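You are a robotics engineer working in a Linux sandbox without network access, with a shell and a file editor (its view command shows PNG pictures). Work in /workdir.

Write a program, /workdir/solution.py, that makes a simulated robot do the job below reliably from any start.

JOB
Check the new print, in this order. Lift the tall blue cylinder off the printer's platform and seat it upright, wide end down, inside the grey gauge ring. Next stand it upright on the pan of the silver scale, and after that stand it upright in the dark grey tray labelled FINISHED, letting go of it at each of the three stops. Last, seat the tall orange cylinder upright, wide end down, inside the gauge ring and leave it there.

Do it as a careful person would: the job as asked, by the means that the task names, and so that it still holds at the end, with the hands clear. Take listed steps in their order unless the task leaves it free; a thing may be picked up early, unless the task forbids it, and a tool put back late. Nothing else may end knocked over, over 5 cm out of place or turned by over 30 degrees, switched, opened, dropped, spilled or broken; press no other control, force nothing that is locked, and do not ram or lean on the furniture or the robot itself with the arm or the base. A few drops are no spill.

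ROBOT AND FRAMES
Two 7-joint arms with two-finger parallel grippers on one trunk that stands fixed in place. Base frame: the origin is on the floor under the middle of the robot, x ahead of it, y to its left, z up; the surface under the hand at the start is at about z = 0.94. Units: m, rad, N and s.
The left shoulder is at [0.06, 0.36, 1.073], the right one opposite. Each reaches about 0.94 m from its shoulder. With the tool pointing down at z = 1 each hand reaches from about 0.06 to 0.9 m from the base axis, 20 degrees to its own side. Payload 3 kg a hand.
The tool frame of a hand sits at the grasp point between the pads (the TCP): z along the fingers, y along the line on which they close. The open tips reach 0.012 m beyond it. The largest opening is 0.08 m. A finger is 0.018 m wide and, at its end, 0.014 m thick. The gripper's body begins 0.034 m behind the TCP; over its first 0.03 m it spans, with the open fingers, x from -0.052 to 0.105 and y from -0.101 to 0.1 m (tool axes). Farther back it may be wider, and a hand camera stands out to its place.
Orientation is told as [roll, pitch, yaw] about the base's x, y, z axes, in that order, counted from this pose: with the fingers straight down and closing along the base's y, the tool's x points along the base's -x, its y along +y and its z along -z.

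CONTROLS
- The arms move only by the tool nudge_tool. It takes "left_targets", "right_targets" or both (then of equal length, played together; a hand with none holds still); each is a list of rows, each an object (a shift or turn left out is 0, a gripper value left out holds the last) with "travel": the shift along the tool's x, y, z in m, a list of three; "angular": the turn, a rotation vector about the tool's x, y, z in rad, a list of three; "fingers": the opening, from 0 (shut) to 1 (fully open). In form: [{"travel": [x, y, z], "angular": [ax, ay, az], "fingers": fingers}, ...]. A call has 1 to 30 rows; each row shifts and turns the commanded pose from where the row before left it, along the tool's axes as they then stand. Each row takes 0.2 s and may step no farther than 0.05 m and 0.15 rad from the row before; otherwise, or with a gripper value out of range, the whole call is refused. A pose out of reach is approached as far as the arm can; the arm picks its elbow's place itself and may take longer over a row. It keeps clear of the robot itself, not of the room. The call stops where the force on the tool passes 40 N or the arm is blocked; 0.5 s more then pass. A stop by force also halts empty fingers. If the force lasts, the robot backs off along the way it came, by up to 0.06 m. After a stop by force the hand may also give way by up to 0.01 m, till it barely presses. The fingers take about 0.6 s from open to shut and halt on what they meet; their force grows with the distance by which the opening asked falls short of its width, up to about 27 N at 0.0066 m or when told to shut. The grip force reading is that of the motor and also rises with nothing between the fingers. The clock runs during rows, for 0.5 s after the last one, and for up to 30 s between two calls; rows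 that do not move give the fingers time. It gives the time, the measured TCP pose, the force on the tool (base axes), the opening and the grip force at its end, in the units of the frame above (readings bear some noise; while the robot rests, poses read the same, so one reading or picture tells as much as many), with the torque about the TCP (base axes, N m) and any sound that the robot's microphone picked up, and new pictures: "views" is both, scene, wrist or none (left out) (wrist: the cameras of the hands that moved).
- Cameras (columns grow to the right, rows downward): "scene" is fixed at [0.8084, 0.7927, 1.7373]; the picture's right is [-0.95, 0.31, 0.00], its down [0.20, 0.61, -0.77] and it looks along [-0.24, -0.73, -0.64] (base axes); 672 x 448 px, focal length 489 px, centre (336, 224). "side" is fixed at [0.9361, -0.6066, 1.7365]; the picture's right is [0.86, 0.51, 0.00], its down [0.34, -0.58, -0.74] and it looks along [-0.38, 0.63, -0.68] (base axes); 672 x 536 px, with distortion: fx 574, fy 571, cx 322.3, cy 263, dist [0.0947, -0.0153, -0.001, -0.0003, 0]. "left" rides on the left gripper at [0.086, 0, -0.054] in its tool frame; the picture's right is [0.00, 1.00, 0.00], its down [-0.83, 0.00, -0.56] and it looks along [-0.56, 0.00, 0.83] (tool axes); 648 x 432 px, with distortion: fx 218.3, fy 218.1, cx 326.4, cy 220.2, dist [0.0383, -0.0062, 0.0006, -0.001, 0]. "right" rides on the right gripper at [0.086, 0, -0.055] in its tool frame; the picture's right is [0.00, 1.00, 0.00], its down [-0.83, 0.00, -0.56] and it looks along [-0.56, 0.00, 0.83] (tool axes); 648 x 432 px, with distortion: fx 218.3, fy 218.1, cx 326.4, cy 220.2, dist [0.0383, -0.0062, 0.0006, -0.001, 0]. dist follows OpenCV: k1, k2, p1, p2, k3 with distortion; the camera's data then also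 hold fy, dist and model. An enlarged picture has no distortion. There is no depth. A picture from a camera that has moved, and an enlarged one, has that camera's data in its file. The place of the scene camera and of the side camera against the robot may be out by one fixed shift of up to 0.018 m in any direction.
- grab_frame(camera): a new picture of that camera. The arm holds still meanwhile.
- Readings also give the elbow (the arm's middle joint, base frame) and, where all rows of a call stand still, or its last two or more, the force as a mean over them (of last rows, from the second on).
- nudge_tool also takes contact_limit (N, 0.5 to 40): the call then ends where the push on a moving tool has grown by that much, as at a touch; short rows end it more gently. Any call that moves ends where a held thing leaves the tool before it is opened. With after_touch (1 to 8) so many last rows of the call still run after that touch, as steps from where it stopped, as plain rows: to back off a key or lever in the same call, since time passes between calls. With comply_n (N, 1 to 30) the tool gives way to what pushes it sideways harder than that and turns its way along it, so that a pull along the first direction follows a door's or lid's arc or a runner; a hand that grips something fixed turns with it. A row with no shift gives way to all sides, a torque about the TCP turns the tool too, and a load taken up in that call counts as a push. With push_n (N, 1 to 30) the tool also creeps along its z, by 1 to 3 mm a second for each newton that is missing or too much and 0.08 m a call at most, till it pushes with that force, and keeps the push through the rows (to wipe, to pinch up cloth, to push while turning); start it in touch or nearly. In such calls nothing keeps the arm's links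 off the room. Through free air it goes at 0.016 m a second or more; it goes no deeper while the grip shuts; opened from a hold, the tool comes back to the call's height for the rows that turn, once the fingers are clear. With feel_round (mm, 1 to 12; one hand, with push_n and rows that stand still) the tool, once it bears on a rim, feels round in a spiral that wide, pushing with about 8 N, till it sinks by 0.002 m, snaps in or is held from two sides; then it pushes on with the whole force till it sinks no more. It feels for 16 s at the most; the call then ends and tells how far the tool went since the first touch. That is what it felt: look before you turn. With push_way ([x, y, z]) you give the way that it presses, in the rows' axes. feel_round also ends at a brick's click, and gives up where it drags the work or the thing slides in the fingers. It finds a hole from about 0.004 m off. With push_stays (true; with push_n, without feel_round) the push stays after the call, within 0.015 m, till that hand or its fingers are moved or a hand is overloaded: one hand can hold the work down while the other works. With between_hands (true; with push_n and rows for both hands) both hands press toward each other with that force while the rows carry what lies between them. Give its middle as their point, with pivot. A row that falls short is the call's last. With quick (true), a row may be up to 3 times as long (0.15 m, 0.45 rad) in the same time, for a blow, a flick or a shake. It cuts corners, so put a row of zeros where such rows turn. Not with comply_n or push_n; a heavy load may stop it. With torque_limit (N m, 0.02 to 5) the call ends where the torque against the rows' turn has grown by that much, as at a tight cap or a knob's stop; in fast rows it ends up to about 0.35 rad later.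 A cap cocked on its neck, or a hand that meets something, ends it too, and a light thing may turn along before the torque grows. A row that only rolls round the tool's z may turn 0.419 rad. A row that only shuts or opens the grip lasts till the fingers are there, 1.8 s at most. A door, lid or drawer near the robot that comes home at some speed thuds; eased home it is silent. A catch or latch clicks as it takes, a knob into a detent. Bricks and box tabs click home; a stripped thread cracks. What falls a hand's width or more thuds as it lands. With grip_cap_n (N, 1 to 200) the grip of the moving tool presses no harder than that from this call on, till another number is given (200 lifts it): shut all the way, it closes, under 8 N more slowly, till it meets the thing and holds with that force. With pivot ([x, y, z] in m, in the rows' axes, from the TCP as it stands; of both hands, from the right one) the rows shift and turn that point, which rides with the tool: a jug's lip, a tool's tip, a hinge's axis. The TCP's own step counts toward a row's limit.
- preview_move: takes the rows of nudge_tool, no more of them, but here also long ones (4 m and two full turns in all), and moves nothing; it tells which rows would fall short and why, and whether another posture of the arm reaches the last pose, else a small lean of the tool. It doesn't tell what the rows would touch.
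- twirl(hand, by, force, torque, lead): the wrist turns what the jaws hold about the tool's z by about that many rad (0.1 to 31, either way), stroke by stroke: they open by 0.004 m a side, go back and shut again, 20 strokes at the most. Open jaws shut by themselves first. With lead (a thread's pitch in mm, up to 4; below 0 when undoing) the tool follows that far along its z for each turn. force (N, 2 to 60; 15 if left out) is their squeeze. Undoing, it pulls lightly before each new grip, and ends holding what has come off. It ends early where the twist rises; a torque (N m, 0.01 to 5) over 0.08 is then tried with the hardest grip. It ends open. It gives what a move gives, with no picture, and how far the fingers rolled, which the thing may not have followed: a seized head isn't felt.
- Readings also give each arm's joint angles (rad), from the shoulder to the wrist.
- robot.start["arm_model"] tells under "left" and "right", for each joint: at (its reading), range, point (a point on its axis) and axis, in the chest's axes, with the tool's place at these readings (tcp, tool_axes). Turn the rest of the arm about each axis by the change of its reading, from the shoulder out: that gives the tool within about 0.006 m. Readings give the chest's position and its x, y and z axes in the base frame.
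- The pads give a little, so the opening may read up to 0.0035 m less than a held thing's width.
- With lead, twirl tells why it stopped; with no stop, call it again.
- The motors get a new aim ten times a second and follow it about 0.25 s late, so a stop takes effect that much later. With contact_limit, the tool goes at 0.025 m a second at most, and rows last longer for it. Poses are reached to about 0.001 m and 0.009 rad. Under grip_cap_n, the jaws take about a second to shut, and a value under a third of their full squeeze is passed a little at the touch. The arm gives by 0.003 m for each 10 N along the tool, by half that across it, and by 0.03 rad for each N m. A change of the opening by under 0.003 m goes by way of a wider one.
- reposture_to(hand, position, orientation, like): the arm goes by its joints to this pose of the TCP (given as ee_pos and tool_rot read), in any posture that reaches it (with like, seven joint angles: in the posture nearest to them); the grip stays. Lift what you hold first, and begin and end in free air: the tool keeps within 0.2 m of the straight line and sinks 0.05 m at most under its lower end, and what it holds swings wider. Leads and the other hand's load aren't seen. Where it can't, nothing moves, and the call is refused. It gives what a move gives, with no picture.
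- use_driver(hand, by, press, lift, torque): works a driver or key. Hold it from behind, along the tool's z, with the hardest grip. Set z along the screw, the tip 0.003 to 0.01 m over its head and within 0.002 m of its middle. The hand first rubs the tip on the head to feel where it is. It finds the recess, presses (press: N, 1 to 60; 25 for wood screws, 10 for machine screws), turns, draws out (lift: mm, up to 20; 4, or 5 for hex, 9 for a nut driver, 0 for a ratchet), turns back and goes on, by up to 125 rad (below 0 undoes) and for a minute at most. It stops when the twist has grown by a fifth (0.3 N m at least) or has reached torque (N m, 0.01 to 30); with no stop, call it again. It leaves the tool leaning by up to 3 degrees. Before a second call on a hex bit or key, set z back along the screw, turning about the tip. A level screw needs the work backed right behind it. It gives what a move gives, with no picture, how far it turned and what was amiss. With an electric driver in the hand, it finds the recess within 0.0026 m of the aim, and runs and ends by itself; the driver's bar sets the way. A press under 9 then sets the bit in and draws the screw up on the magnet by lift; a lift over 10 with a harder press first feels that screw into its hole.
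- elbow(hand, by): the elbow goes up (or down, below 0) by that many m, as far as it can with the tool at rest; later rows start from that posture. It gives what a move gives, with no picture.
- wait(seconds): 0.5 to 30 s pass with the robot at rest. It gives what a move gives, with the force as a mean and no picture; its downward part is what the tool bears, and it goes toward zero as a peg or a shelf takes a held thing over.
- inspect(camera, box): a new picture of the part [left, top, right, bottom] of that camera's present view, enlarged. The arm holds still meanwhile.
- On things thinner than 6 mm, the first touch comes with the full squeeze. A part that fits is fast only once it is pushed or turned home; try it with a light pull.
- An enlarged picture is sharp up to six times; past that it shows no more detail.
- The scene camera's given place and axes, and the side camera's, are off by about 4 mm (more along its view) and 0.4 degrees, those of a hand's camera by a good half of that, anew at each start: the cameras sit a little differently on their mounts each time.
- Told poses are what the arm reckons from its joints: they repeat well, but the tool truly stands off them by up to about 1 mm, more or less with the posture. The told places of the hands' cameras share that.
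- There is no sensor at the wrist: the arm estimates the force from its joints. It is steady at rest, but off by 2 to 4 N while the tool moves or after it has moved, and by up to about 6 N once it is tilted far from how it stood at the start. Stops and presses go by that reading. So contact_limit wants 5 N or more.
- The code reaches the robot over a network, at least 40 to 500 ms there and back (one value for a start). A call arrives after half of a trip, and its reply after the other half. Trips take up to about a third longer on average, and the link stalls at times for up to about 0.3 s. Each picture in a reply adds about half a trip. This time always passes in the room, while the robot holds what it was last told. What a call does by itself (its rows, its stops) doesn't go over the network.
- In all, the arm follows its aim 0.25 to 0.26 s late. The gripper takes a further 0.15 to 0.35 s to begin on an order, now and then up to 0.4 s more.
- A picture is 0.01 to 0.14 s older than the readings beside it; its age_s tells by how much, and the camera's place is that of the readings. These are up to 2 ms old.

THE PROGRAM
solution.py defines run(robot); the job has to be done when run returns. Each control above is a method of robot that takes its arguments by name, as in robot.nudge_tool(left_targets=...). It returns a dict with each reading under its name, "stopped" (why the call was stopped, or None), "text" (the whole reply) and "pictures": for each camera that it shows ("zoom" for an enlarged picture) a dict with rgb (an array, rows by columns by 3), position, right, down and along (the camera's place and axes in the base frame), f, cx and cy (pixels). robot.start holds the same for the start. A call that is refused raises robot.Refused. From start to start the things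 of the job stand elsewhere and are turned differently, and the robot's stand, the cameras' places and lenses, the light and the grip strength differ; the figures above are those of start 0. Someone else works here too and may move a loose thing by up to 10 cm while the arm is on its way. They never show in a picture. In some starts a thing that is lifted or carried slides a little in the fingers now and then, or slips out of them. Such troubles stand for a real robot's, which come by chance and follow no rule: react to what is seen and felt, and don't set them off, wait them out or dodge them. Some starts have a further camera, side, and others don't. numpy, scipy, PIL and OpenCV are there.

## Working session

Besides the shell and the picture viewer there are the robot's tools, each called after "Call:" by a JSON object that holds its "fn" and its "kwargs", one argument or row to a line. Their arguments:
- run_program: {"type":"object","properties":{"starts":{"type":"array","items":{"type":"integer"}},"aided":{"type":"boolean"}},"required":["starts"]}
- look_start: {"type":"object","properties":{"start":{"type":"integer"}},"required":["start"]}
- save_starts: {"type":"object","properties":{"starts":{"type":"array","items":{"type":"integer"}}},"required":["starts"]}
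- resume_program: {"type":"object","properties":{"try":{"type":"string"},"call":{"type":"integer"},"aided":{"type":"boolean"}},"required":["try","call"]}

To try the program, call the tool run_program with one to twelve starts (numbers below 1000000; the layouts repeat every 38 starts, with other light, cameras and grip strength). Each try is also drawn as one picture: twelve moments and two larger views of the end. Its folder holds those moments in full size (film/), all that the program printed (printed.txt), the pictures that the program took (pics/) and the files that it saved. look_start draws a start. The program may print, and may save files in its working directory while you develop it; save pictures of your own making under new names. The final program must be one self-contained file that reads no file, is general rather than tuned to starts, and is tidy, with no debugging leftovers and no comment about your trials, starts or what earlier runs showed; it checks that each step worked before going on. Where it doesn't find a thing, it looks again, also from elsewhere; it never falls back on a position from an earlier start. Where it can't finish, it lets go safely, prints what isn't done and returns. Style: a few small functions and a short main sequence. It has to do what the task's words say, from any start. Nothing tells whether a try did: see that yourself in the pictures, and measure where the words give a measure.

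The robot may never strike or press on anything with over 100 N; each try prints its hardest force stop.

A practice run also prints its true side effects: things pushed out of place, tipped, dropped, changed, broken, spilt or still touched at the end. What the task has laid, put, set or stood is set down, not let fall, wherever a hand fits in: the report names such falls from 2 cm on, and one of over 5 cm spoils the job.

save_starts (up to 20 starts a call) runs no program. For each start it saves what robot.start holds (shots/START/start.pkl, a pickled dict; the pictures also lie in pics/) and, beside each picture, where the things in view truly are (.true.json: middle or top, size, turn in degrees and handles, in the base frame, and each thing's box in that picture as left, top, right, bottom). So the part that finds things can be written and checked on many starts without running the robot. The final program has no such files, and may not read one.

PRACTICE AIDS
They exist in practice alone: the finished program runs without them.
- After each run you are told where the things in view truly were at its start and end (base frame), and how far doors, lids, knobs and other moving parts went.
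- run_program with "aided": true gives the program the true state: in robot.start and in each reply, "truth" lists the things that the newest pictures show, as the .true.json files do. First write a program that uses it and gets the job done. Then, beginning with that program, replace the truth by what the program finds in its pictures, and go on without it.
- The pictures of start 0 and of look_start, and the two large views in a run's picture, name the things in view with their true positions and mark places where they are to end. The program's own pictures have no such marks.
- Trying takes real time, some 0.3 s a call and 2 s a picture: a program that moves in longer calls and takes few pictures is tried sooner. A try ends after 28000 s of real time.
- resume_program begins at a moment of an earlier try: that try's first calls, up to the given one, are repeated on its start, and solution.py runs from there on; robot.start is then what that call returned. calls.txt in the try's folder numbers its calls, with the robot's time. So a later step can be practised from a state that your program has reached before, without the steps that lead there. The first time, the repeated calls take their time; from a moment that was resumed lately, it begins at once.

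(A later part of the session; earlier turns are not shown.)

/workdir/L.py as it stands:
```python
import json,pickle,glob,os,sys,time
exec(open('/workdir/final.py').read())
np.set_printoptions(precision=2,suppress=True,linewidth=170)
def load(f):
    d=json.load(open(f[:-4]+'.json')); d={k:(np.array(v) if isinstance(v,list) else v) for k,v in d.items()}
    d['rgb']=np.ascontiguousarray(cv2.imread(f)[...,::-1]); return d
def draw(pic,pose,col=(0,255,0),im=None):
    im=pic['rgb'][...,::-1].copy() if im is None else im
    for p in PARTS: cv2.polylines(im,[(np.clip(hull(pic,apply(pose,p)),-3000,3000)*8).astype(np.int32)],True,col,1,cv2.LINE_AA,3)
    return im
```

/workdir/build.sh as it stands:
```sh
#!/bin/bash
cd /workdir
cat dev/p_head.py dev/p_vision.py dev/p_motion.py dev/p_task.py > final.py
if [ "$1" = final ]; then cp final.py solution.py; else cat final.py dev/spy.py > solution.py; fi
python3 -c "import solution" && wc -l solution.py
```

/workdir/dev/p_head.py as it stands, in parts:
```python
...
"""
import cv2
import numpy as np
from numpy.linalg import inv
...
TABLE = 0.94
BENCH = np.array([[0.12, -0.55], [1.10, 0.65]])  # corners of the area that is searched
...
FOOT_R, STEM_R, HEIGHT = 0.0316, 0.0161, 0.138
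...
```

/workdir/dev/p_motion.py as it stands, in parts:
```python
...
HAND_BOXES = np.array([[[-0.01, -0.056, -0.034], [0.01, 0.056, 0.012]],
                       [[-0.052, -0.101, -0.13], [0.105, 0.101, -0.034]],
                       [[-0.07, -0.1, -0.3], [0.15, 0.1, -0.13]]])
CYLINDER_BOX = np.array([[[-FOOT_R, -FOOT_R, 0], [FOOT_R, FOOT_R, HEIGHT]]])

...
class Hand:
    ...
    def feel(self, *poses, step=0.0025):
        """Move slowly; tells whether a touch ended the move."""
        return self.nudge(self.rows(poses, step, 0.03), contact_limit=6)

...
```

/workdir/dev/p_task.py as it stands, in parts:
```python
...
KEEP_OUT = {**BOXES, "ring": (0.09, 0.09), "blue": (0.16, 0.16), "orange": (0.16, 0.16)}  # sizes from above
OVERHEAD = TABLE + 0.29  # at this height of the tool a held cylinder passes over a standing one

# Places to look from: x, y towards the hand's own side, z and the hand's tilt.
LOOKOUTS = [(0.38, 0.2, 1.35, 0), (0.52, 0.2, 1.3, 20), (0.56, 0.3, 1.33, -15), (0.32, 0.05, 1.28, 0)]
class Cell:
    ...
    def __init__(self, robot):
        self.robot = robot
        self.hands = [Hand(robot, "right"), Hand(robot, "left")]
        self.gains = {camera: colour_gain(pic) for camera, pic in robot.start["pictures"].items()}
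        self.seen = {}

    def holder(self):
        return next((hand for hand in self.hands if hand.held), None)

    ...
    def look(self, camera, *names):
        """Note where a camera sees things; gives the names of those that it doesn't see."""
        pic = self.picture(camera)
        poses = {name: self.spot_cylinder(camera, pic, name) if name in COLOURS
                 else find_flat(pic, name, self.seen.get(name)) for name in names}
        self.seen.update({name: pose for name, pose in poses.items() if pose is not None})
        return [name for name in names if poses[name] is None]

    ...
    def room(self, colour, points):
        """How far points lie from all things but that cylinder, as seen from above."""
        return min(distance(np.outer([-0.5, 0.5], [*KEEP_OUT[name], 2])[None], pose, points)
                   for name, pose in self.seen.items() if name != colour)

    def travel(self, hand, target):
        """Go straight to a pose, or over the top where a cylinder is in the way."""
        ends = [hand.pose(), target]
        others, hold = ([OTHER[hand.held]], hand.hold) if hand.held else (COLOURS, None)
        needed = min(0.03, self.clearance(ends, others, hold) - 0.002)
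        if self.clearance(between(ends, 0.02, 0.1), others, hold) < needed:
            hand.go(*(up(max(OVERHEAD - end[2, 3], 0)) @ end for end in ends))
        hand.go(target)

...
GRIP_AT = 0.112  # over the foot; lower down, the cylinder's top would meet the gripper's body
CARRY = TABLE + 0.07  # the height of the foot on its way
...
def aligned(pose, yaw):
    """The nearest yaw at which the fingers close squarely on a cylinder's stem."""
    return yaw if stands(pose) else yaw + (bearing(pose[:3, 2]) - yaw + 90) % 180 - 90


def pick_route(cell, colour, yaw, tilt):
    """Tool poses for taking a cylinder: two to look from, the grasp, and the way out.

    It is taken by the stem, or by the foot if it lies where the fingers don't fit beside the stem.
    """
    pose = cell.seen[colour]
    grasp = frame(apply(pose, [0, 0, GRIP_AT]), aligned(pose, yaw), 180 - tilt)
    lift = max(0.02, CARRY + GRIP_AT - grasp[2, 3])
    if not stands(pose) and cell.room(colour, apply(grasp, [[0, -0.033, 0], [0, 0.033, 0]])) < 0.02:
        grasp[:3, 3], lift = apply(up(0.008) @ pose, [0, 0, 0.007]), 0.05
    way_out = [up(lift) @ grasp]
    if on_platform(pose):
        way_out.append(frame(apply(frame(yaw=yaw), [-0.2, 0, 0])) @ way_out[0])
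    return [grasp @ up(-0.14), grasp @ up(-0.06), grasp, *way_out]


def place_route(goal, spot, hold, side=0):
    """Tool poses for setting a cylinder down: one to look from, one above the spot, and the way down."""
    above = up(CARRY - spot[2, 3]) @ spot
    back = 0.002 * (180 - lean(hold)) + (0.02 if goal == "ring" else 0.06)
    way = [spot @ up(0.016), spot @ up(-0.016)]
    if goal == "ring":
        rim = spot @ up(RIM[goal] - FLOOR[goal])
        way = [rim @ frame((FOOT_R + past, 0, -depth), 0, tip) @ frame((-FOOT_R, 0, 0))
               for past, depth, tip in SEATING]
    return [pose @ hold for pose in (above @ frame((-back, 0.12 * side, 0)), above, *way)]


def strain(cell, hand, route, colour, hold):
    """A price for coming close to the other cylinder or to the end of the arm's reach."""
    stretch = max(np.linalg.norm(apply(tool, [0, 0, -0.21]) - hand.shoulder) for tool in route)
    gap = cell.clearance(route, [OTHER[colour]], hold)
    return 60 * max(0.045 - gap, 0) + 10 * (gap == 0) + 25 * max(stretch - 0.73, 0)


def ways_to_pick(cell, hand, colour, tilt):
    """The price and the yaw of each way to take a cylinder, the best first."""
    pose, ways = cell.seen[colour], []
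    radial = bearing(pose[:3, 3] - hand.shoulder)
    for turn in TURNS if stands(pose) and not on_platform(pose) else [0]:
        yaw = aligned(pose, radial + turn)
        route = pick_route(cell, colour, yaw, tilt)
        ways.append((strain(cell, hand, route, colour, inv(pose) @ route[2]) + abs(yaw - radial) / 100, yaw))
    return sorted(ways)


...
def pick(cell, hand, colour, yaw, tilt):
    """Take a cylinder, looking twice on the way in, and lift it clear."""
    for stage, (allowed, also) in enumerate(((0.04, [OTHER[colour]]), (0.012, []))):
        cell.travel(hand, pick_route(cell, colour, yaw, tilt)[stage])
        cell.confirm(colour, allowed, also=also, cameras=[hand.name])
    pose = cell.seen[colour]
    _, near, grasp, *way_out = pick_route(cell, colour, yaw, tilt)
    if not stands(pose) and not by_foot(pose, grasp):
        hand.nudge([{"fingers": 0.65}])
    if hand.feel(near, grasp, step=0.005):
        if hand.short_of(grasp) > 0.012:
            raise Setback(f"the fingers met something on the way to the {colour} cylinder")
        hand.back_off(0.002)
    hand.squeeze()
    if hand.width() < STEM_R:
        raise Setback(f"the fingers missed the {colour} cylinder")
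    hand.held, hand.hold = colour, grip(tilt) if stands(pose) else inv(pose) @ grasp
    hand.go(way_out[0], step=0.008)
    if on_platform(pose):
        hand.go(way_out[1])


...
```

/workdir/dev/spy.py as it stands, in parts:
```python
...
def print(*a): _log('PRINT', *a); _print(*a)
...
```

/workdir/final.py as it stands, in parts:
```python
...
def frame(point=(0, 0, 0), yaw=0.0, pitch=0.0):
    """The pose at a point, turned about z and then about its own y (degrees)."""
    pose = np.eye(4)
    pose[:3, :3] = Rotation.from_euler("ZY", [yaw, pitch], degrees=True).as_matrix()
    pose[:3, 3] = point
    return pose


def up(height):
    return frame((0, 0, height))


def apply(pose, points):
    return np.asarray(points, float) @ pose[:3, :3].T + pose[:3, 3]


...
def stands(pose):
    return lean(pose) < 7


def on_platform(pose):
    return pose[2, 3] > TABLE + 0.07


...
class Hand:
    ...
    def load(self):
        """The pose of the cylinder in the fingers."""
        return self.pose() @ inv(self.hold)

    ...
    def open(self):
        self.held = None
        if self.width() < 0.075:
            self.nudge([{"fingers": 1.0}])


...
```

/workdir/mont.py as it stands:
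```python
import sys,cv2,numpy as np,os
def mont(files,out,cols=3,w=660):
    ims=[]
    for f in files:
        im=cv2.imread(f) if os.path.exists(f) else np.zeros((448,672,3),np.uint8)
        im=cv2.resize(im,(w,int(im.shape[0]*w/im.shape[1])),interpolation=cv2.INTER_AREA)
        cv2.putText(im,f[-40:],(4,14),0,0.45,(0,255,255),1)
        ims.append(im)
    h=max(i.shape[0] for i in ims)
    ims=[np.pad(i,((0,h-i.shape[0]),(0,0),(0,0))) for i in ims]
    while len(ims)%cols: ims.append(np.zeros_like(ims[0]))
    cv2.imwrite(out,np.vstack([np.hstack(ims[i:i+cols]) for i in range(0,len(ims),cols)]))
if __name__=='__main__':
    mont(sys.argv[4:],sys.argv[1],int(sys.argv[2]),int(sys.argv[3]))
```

View /workdir/runs/022_start15/film.png

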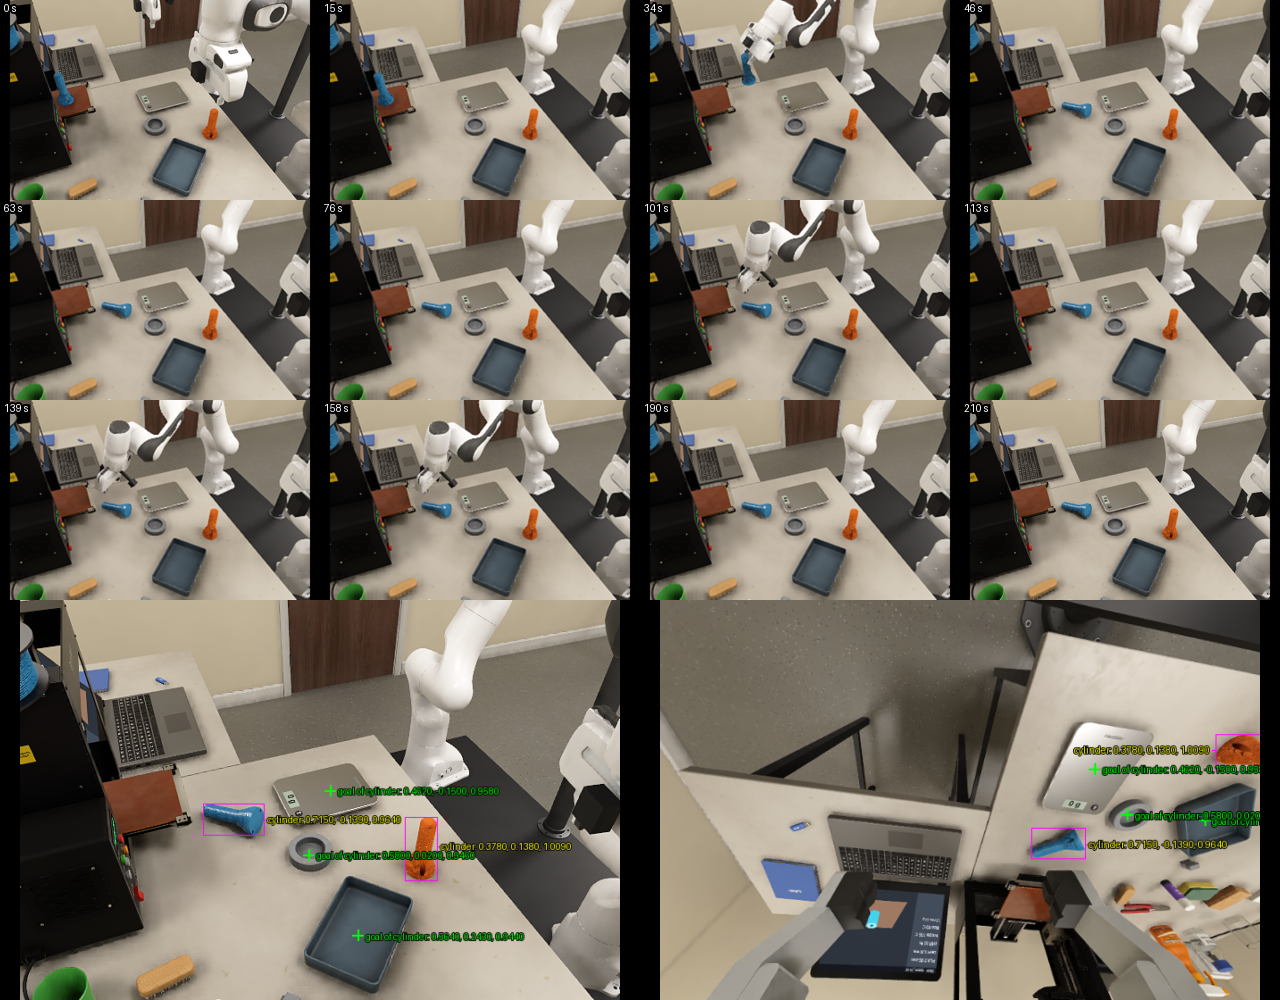

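```bash
cd /workdir && cat showfind.py showfit.py; python3 - <<'E'
import pickle
V=pickle.load(open('runs/022_start15/fits.pkl','rb'))
for v in V:
    if 26<=v['call']<=45: print(v['call'],v['kind'],v.get('colour',v.get('name')), None if v['out'] is None else (len(v['out']) if v['kind']=='find' else 'ok'))
E
```

```text
from L import *
import mont
fs=[]
for a in sys.argv[1:]:
    run,calls=a.split(':'); V=pickle.load(open(f'runs/{run}/fits.pkl','rb'))
    for c in calls.split(','):
        col=c[-1]; c=int(c[:-1])
        v=[v for v in V if v['kind']=='find' and v['call']<=c and v['colour'][0]==col][-1]; pic=v['pic']; im=pic['rgb'][...,::-1].copy()
        for b in blobs(pic,v['colour']): cv2.polylines(im,[b],True,(0,0,255))
        F=find_cylinders(pic,v['colour'],v.get('last'))
        for p,k in zip(F,((0,255,0),(255,255,0),(255,0,255),(0,255,255))): draw(pic,p,k,im)
        print(run,v['call'],[(p[:3,3].round(3).tolist(),round(lean(p))) for p in F])
        fs.append(f'/tmp/{run}_{c}.png'); cv2.imwrite(fs[-1],im)
mont.mont(fs,'mine/m1.png',3,560)
from L import *
import mont
def show(items,out='mine/m1.png',cols=3,w=560):
    fs=[]
    for k,(v,p) in enumerate(items):
        pic=v['pic']; im=pic['rgb'][...,::-1].copy()
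        if v['kind']=='cyl':
            for b in blobs(pic,v['colour'])[:3]: cv2.polylines(im,[b],True,(0,0,255))
            if p is not None: draw(pic,p,im=im)
        elif p is not None: cv2.polylines(im,[(hull(pic,apply(p,circles([(BORE_R,0)],90)))*8).astype(np.int32)],True,(0,255,0),1,cv2.LINE_AA,3)
        fs.append(f'/tmp/c{v["call"]}_{k}.png'); cv2.imwrite(fs[-1],im)
    mont.mont(fs,out,cols,w)
if __name__=='__main__':
    items=[]
    for a in sys.argv[1:]:
        run,calls=a.split(':'); V=pickle.load(open(f'runs/{run}/fits.pkl','rb'))
        items+=[(v,v['out']) for c in calls.split(',') for v in V if v['call']==int(c)]
    show(items)
26 cyl orange None
29 find blue 6
30 cyl blue ok
30 find orange 0
32 find blue 0
35 find blue 3
36 cyl blue ok
36 flat ring ok
36 find orange 1
37 cyl orange None
40 find blue 6
41 cyl blue ok
41 find orange 0
43 find blue 1
44 cyl blue ok
```

```bash
cd /workdir && python3 showfind.py 022_start15:29b,32b,43b 022_start16:29b,39b,24b
```

```text
022_start15 29 [([0.663, -0.091, 0.973], 96), ([0.661, -0.089, 0.974], 97), ([0.663, -0.091, 0.973], 96), ([0.67, -0.098, 0.953], 93), ([0.68, -0.108, 0.926], 0), ([0.689, -0.117, 0.913], 0)]
022_start15 32 []
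022_start15 43 [([0.672, -0.09, 0.957], 87)]
022_start16 27 [([0.773, -0.214, 0.939], 91), ([0.783, -0.223, 0.918], 0), ([0.798, -0.228, 0.901], 0)]
022_start16 38 [([0.761, -0.209, 0.972], 98), ([0.761, -0.209, 0.967], 97), ([0.775, -0.216, 0.937], 91), ([0.761, -0.209, 0.972], 98), ([0.785, -0.222, 0.918], 0), ([0.797, -0.229, 0.901], 0)]
022_start16 22 [([0.811, -0.175, 0.923], 91)]
```

View /workdir/mine/m1.png

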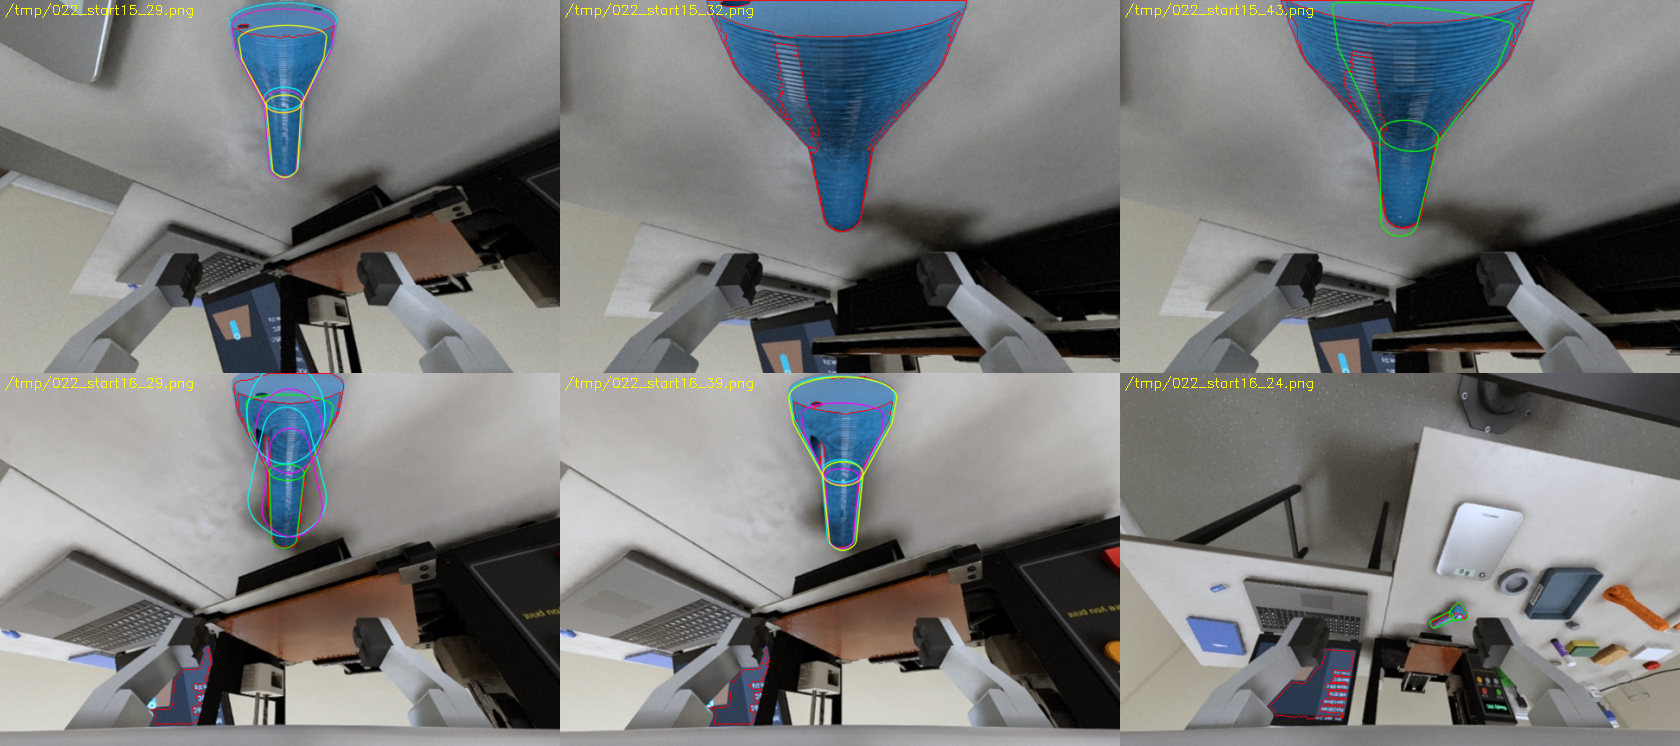

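```bash
cd /workdir; python3 - <<'E'
import json,glob
seen={}
for f in sorted(glob.glob('shots/0/pics/*.true.json')+glob.glob('start0/pics/*.true.json')):
    d=json.load(open(f))
    d=d if isinstance(d,list) else d.get('things',d)
    for t in d:
        seen.setdefault(t['name']+str(t.get('centre',t.get('top')))[:12],t)
for k,t in seen.items(): print(t['name'],t.get('centre'),t.get('top'),t.get('size'),t.get('turn', t.get('yaw')))
E
grep -l "slipped" runs/*/log.txt
```

```text
cylinder [0.96, -0.217, 1.113] None [0.063, 0.063, 0.138] 90.0
gauge ring None [0.63, -0.03, 0.946] [0.064, 0.064] 90.0
bench scale pan None [0.512, -0.2, 0.958] [0.146, 0.14] 90.0
finished tray None [0.615, 0.298, 0.944] [0.184, 0.124] -113.0
cylinder [0.424, 0.256, 1.009] None [0.063, 0.063, 0.138] 110.0
bench scale [0.53, -0.2, 0.949] None [0.17, 0.22, 0.018] 90.0
bench scale tare button [0.616, -0.145, 0.959] None None None
runs/014_start5/log.txt
runs/015_start10/log.txt
runs/018_start10/log.txt
```

```bash
cd /workdir && grep -B6 -A4 slipped runs/014_start5/log.txt runs/015_start10/log.txt | cut -c1-230; grep -h "^.*hold" runs/01[45]_start8/log.txt | cut -c1-200; python3 - <<'E'
import json,glob
seen={}
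for f in sorted(glob.glob('shots/*/pics/*.true.json')):
    d=json.load(open(f))
    d=d if isinstance(d,list) else d.get('things',d)
    for t in d:
        if 'print' in t['name'] : seen.setdefault(t['name'],(f,t))
for k,(f,t) in seen.items(): print(f,{a:b for a,b in t.items() if a!='box'})
E
```

```text
runs/014_start5/log.txt-[4 0s] look left orange:NONE 0.4s
runs/014_start5/log.txt-[7 6s] look right orange:(267.9,38.2,941.3) err(-2.2,2.0,1.3)  1.6s
runs/014_start5/log.txt-[8 6s] PLAN blue ring right tilt 45 yaw 14 0.3s
runs/014_start5/log.txt-[12 14s] look right blue:(857.6,-167.5,1042.2) err(-2.3,-0.8,-1.8)  1.3s
runs/014_start5/log.txt-[15 17s] look right blue:(857.5,-168.0,1042.5) err(-2.3,-1.2,-1.5)  1.1s
runs/014_start5/log.txt-[16 21s]   move right (857.5,-168.6,1154.8) F (-0.3,0.6,1.3) w 0.08  
runs/014_start5/log.txt:[19 26s] PRINT Trying again: the blue cylinder slipped out of the fingers.
runs/014_start5/log.txt-[24 32s] look right blue:(808.3,-180.0,1047.1) err(-2.6,-1.2,3.1)  ring:(525.0,20.0,964.0) err(-5.0,0.0,0.0) orange:NONE 1.4s
runs/014_start5/log.txt-[26 32s] look left orange:(271.9,36.8,936.7) err(1.8,0.9,-3.3)  1.3s
runs/014_start5/log.txt-[27 32s] PLAN blue ring right tilt 45 yaw 14 0.4s
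runs/014_start5/log.txt-[30 38s] look right blue:(808.8,-179.3,1042.4) err(-2.2,-0.6,-1.6)  0.9s
--
runs/015_start10/log.txt-[39 65s] look left orange:(380.5,223.1,936.6) err(1.2,-2.9,-3.4)  1.3s
runs/015_start10/log.txt-[40 65s] PLAN blue scale right tilt 0 yaw 33 0.4s
runs/015_start10/log.txt-[43 77s] look right blue:(583.4,-28.1,946.7) err(-3.2,-1.1,0.7)  1.4s
runs/015_start10/log.txt-[46 81s] look right blue:(581.6,-28.5,948.8) err(-4.5,-1.7,2.8)  1.3s
runs/015_start10/log.txt-[47 87s]   move right (582.5,-28.5,1061.2) F (-0.1,0.6,-0.5) w 0.0799  
runs/015_start10/log.txt-[51 95s]   move right (369.5,-105.5,1122.0) F (-0.5,0.8,-1.5) w 0.0 STOP 7 (right hand): the held thing left the tool; the commanded pose is now the measured  
runs/015_start10/log.txt:[51 95s] PRINT Trying again: the blue cylinder slipped out of the fingers.
runs/015_start10/log.txt-[56 101s] look right blue:(454.0,-30.5,975.6) lean97 err(-4.9,1.8,3.1) truetilt 97 scale:(475.0,-197.5,958.0) err(-5.0,2.5,0.0) orange:NONE 3.4s
runs/015_start10/log.txt-[58 101s] look left orange:(380.4,223.2,936.6) err(1.2,-2.9,-3.4)  1.3s
runs/015_start10/log.txt-[59 101s] PLAN blue scale right tilt 0 yaw 40 0.4s
runs/015_start10/log.txt-[62 111s] look right blue:(454.0,-33.6,973.4) lean96 err(-5.3,-1.5,1.7) truetilt 97 0.9s
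[24 30s] hold tcp in cyl (0.7,0.1,110.5) tilt 44.9 lean 0.3 err(-1.8,-2.2,-0.5) 
[50 78s] hold tcp in cyl (0.2,-1.0,134.8) tilt 0.8 lean 0.6 err(-1.3,0.7,2.5) truetilt 1
[76 118s] hold tcp in cyl (-0.9,-0.2,112.3) tilt 10.1 lean 0.6 err(-1.7,-0.9,2.6) truetilt 1
[104 162s] hold tcp in cyl (0.4,-0.4,111.2) tilt 0.0 lean 0.2 err(-1.1,-0.1,3.9) 
shots/14/pics/000_left.true.json {'name': 'print head', 'centre': [0.954, -0.173, 1.289], 'moves': 'slides', 'axis': [0.0, -1.0, 0.0], 'now': -0.0, 'shut_open': [-0.005, 0.125]}
shots/17/pics/000_left.true.json {'name': 'print platform', 'centre': [0.86, -0.217, 1.036], 'handles': [[0.75, -0.217, 1.034]], 'moves': 'slides', 'axis': [1.0, 0.0, 0.0], 'now': 0.0, 'shut_open': [0.0, 0.16]}
shots/24/pics/000_left.true.json {'name': 'printer stop key', 'centre': [0.831, -0.038, 1.112], 'handles': [[0.828, -0.038, 1.112]], 'moves': 'slides', 'axis': [1.0, 0.0, 0.0], 'now': -0.0, 'shut_open': [0.0, 0.003]}
shots/24/pics/000_left.true.json {'name': 'printer gantry', 'centre': [0.959, -0.206, 1.282], 'moves': 'slides', 'axis': [0.0, 0.0, -1.0], 'now': 0.0, 'shut_open': [0.0, 0.168]}
shots/24/pics/000_left.true.json {'name': 'printer heat key', 'centre': [0.831, -0.043, 1.078], 'handles': [[0.828, -0.043, 1.078]], 'moves': 'slides', 'axis': [1.0, 0.0, 0.0], 'now': -0.0, 'shut_open': [0.0, 0.003]}
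shots/24/pics/000_left.true.json {'name': 'printer print key', 'centre': [0.831, 0.014, 1.112], 'handles': [[0.827, 0.014, 1.112]], 'moves': 'slides', 'axis': [1.0, 0.0, 0.0], 'now': -0.0, 'shut_open': [0.0, 0.003]}
shots/24/pics/000_left.true.json {'name': 'printer park key', 'centre': [0.831, -0.012, 1.078], 'handles': [[0.828, -0.012, 1.078]], 'moves': 'slides', 'axis': [1.0, 0.0, 0.0], 'now': -0.0, 'shut_open': [0.0, 0.003]}
```

View /workdir/start0/pics/000_side.png

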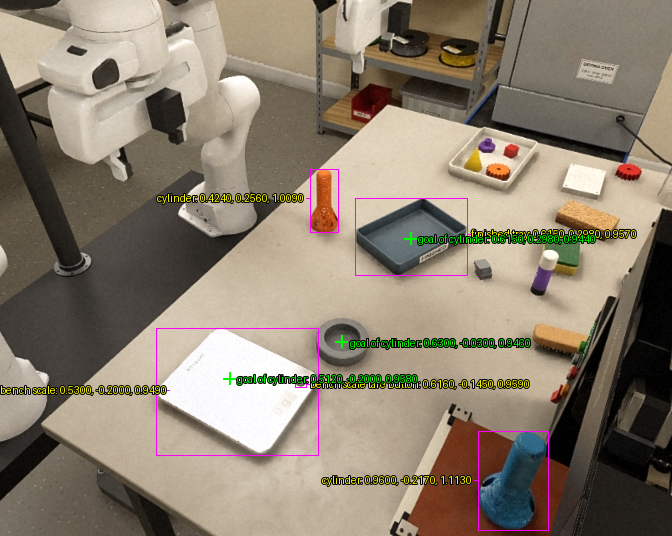

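```bash
cd /workdir && python3 - <<'E'
import re
p='dev/p_task.py'; s=open(p).read()
s=s.replace('''OVERHEAD = TABLE + 0.29  # at this height of the tool a held cylinder passes over a standing one
''','''OVERHEAD = TABLE + 0.29  # at this height of the tool a held cylinder passes over a standing one
PLATFORM_LIP = 0.115  # how far the printer's platform juts out in front of the print
''')
s=s.replace('''        self.seen = {}

''','''        self.seen = {}
        self.printer_x = BENCH[1, 0]

''',1)
s=s.replace('''        self.seen.update({name: pose for name, pose in poses.items() if pose is not None})
''','''        if "blue" not in self.seen and poses.get("blue") is not None and on_platform(poses["blue"]):
            self.printer_x = poses["blue"][0, 3] - PLATFORM_LIP
        self.seen.update({name: pose for name, pose in poses.items() if pose is not None})
''')
s=s.replace('''    def travel(self, hand, target):''','''    def meets_printer(self, tool):
        """Whether a hand down at the bench would reach past the printer's front."""
        return apply(tool, HAND_CORNERS)[:, 0].max() > self.printer_x

    def travel(self, hand, target):''')
old=s[s.index('def pick_route'):s.index('def place_route')]
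new='''def pick_route(cell, colour, yaw, tilt):
    """Tool poses for taking a cylinder: two to look from, the grasp, and the way out.

    It is taken by the stem, or by the foot if it has fallen where the hand doesn't fit at the stem.
    """
    pose = cell.seen[colour]
    grasp = view = frame(apply(pose, [0, 0, GRIP_AT]), aligned(pose, yaw), 180 - tilt)
    lift = max(0.02, CARRY + GRIP_AT - grasp[2, 3])
    if not stands(pose):
        view = frame(apply(pose, [0, 0, HEIGHT / 2]), aligned(pose, yaw), 180 - tilt) @ frame((0.04, 0, -0.03))
        if cell.room(colour, apply(grasp, [[0, -0.033, 0], [0, 0.033, 0]])) < 0.02 or cell.meets_printer(grasp):
            grasp[:3, 3], lift = apply(up(0.008) @ pose, [0, 0, 0.007]), 0.05
    way_out = [up(lift) @ grasp]
    if on_platform(pose):
        way_out.append(frame(apply(frame(yaw=yaw), [-0.2, 0, 0])) @ way_out[0])
    return [view @ up(-0.14), view @ up(-0.06), grasp, *way_out]


'''
s=s.replace(old,new)
s=s.replace('''        ways.append((strain(cell, hand, route, colour, inv(pose) @ route[2]) + abs(yaw - radial) / 100, yaw))
''','''        price = strain(cell, hand, route, colour, inv(pose) @ route[2]) + abs(yaw - radial) / 100
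        ways.append((price + 10 * (cell.meets_printer(route[2]) and not on_platform(pose)), yaw))
''')
s=s.replace('''    _, near, grasp, *way_out = pick_route(cell, colour, yaw, tilt)
''','''    grasp, *way_out = pick_route(cell, colour, yaw, tilt)[2:]
''')
s=s.replace("hand.feel(near, grasp, step=0.005)","hand.feel(grasp @ up(-0.06), grasp, step=0.005)")
open(p,'w').write(s)
p='dev/p_motion.py'; s=open(p).read()
s=s.replace('''CYLINDER_BOX =''','''HAND_CORNERS = np.array([corner for box in HAND_BOXES for corner in product(*box.T)])
CYLINDER_BOX =''',1)
open(p,'w').write(s)
p='dev/p_head.py'; s=open(p).read()
s=s.replace('''import cv2
''','''from itertools import product

import cv2
''',1)
open(p,'w').write(s)
E
./build.sh
```

```text
966 solution.py
```

Call:
{"fn": "run_program", "kwargs": {
  "starts": [15,16,20,21],
  "aided": true
}}

```text
start 15: the program ran to its end; ended at 336 s after 194 calls; force stops 0; side effects: none; picture: runs/023_start15/film.png
truly, at the start (base frame, m): cylinder middle [0.91, -0.167, 1.113], turned 90.0 degrees; gauge ring top [0.58, 0.02, 0.946], turned 90.0 degrees; bench scale pan top [0.462, -0.15, 0.958], turned 90.0 degrees; finished tray top [0.564, 0.243, 0.944], turned 43.0 degrees; cylinder middle [0.378, 0.138, 1.009], turned -24.0 degrees; bench scale middle [0.48, -0.15, 0.949], turned 90.0 degrees; bench scale tare button middle [0.566, -0.095, 0.959], slid to -0.0 (shut 0.0, open 0.002); finished tray middle [0.564, 0.243, 0.957], turned 43.0 degrees; gauge ring middle [0.58, 0.02, 0.952], turned 90.0 degrees; cube with shifted layers middle [0.731, 0.327, 0.952], turned 136.0 degrees
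truly, at the end (base frame, m): cylinder middle [0.561, 0.244, 1.013], turned -26.0 degrees; gauge ring top [0.591, 0.023, 0.946], turned 89.0 degrees; bench scale pan top [0.462, -0.15, 0.958], turned 90.0 degrees; finished tray top [0.564, 0.243, 0.944], turned 43.0 degrees; cylinder middle [0.591, 0.023, 1.015], turned -21.0 degrees
truly, parts that move: bench scale tare button slides from 0 (shut) to 2 (open) mm: -0 at the start, -0 to -0 on the way, -0 at the end; filament feed lever turns from 0 (shut) to 60 (open) degrees: -0 at the start, -0 to -0 on the way, -0 at the end; print head slides from -5 (shut) to 125 (open) mm: -0 at the start, -0 to -0 on the way, -0 at the end; print platform slides from 0 (shut) to 160 (open) mm: 0 at the start, 0 to 0 on the way, 0 at the end; upright cable chain slides from -2 (shut) to 168 (open) mm: 0 at the start, 0 to 0.1 on the way, 0.1 at the end; printer gantry slides from 0 (shut) to 168 (open) mm: 0 at the start, 0 to 0.1 on the way, 0.1 at the end; printer stop key slides from 0 (shut) to 3 (open) mm: -0 at the start, -0 to -0 on the way, -0 at the end; printer heat key slides from 0 (shut) to 3 (open) mm: -0 at the start, -0 to -0 on the way, -0 at the end
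Setback: injected drop.
Setback: the fallen blue cylinder had to be moved into the open first.
Setback: injected drop.

start 16: the program ran to its end; ended at 319 s after 175 calls; force stops 0; side effects: none; picture: runs/023_start16/film.png
truly, at the start (base frame, m): cylinder middle [0.96, -0.267, 1.113], turned 90.0 degrees; gauge ring top [0.63, -0.08, 0.946], turned 90.0 degrees; bench scale pan top [0.512, -0.25, 0.958], turned 90.0 degrees; finished tray top [0.649, 0.077, 0.944], turned -170.0 degrees; cylinder middle [0.616, 0.258, 1.009], turned 3.0 degrees; bench scale middle [0.53, -0.25, 0.949], turned 90.0 degrees; bench scale tare button middle [0.616, -0.195, 0.959], slid to -0.0 (shut 0.0, open 0.002); finished tray middle [0.649, 0.077, 0.957], turned -170.0 degrees; cube with shifted layers middle [0.781, 0.227, 0.952], turned 136.0 degrees; glue stick cap middle [0.89, 0.235, 1.022], turned -100.0 degrees
truly, at the end (base frame, m): cylinder middle [0.65, 0.072, 1.013], turned 92.0 degrees; gauge ring top [0.641, -0.082, 0.946], turned 89.0 degrees; bench scale pan top [0.512, -0.25, 0.958], turned 90.0 degrees; finished tray top [0.649, 0.077, 0.944], turned -170.0 degrees; cylinder middle [0.641, -0.082, 1.015], turned 20.0 degrees
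truly, parts that move: bench scale tare button slides from 0 (shut) to 2 (open) mm: -0 at the start, -0 to -0 on the way, -0 at the end; print head slides from -5 (shut) to 125 (open) mm: -0 at the start, -0 to -0 on the way, -0 at the end; filament feed lever turns from 0 (shut) to 60 (open) degrees: -0 at the start, -0 to -0 on the way, -0 at the end; print platform slides from 0 (shut) to 160 (open) mm: 0 at the start, 0 to 0 on the way, 0 at the end; upright cable chain slides from -2 (shut) to 168 (open) mm: 0 at the start, 0 to 0.1 on the way, 0.1 at the end; printer gantry slides from 0 (shut) to 168 (open) mm: 0 at the start, 0 to 0.2 on the way, 0.2 at the end; printer stop key slides from 0 (shut) to 3 (open) mm: -0 at the start, -0 to -0 on the way, -0 at the end; printer heat key slides from 0 (shut) to 3 (open) mm: -0 at the start, -0 to -0 on the way, -0 at the end
Setback: injected drop.
Setback: the fallen blue cylinder had to be moved into the open first.
Setback: injected drop.

start 20: the program ran to its end; ended at 309 s after 161 calls; force stops 0; side effects: none; picture: runs/023_start20/film.png
truly, at the start (base frame, m): cylinder middle [0.91, -0.217, 1.113], turned 90.0 degrees; gauge ring top [0.58, -0.03, 0.946], turned 90.0 degrees; bench scale pan top [0.462, -0.2, 0.958], turned 90.0 degrees; finished tray top [0.559, 0.208, 0.944], turned -108.0 degrees; cylinder middle [0.334, 0.017, 1.009], turned -166.0 degrees; finished tray middle [0.559, 0.208, 0.957], turned -108.0 degrees; bench scale middle [0.48, -0.2, 0.949], turned 90.0 degrees; bench scale tare button middle [0.566, -0.145, 0.959], slid to -0.0 (shut 0.0, open 0.002); gauge ring middle [0.58, -0.03, 0.952], turned 90.0 degrees; cube with shifted layers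 middle [0.731, 0.277, 0.952], turned 136.0 degrees; glue stick cap middle [0.84, 0.285, 1.022], turned -100.0 degrees; glue stick middle [0.84, 0.285, 0.982], turned -100.0 degrees
truly, at the end (base frame, m): cylinder middle [0.554, 0.201, 1.013], turned 148.0 degrees; gauge ring top [0.591, -0.021, 0.946], turned 90.0 degrees; bench scale pan top [0.462, -0.2, 0.958], turned 90.0 degrees; finished tray top [0.559, 0.208, 0.944], turned -108.0 degrees; cylinder middle [0.591, -0.021, 1.015], turned -155.0 degrees
truly, parts that move: bench scale tare button slides from 0 (shut) to 2 (open) mm: -0 at the start, -0 to -0 on the way, -0 at the end; print head slides from -5 (shut) to 125 (open) mm: -0 at the start, -0 to -0 on the way, -0 at the end; print platform slides from 0 (shut) to 160 (open) mm: 0 at the start, 0 to 0 on the way, 0 at the end; upright cable chain slides from -2 (shut) to 168 (open) mm: 0 at the start, 0 to 0 on the way, 0 at the end; printer gantry slides from 0 (shut) to 168 (open) mm: 0 at the start, 0 to 0.1 on the way, 0.1 at the end; printer stop key slides from 0 (shut) to 3 (open) mm: -0 at the start, -0 to -0 on the way, -0 at the end; printer heat key slides from 0 (shut) to 3 (open) mm: -0 at the start, -0 to -0 on the way, -0 at the end; printer park key slides from 0 (shut) to 3 (open) mm: -0 at the start, -0 to -0 on the way, -0 at the end
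Setback: injected drop.
Setback: injected drop.

start 21: the program ran to its end; ended at 341 s after 174 calls; force stops 0; side effects: none; picture: runs/023_start21/film.png
truly, at the start (base frame, m): cylinder middle [0.96, -0.217, 1.113], turned 90.0 degrees; gauge ring top [0.63, -0.03, 0.946], turned 90.0 degrees; bench scale pan top [0.512, -0.2, 0.958], turned 90.0 degrees; finished tray top [0.614, 0.288, 0.944], turned 117.0 degrees; cylinder middle [0.475, -0.052, 1.009], turned 175.0 degrees; bench scale middle [0.53, -0.2, 0.949], turned 90.0 degrees; bench scale tare button middle [0.616, -0.145, 0.959], slid to -0.0 (shut 0.0, open 0.002); finished tray middle [0.614, 0.288, 0.957], turned 117.0 degrees
truly, at the end (base frame, m): cylinder middle [0.613, 0.283, 1.013], turned 31.0 degrees; gauge ring top [0.631, -0.025, 0.946], turned 90.0 degrees; bench scale pan top [0.512, -0.2, 0.958], turned 90.0 degrees; finished tray top [0.614, 0.288, 0.944], turned 117.0 degrees; cylinder middle [0.631, -0.025, 1.015], turned 178.0 degrees
truly, parts that move: bench scale tare button slides from 0 (shut) to 2 (open) mm: -0 at the start, -0 to -0 on the way, -0 at the end; print head slides from -5 (shut) to 125 (open) mm: -0 at the start, -0 to -0 on the way, -0 at the end; print platform slides from 0 (shut) to 160 (open) mm: 0 at the start, 0 to 0 on the way, 0 at the end; upright cable chain slides from -2 (shut) to 168 (open) mm: 0 at the start, 0 to 0 on the way, 0 at the end; printer gantry slides from 0 (shut) to 168 (open) mm: 0 at the start, 0 to 0.1 on the way, 0.1 at the end; printer stop key slides from 0 (shut) to 3 (open) mm: -0 at the start, -0 to -0 on the way, -0 at the end; printer heat key slides from 0 (shut) to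 3 (open) mm: -0 at the start, -0 to -0 on the way, -0 at the end; printer park key slides from 0 (shut) to 3 (open) mm: -0 at the start, -0 to -0 on the way, -0 at the end
Setback: injected drop.
Setback: injected drop.
```

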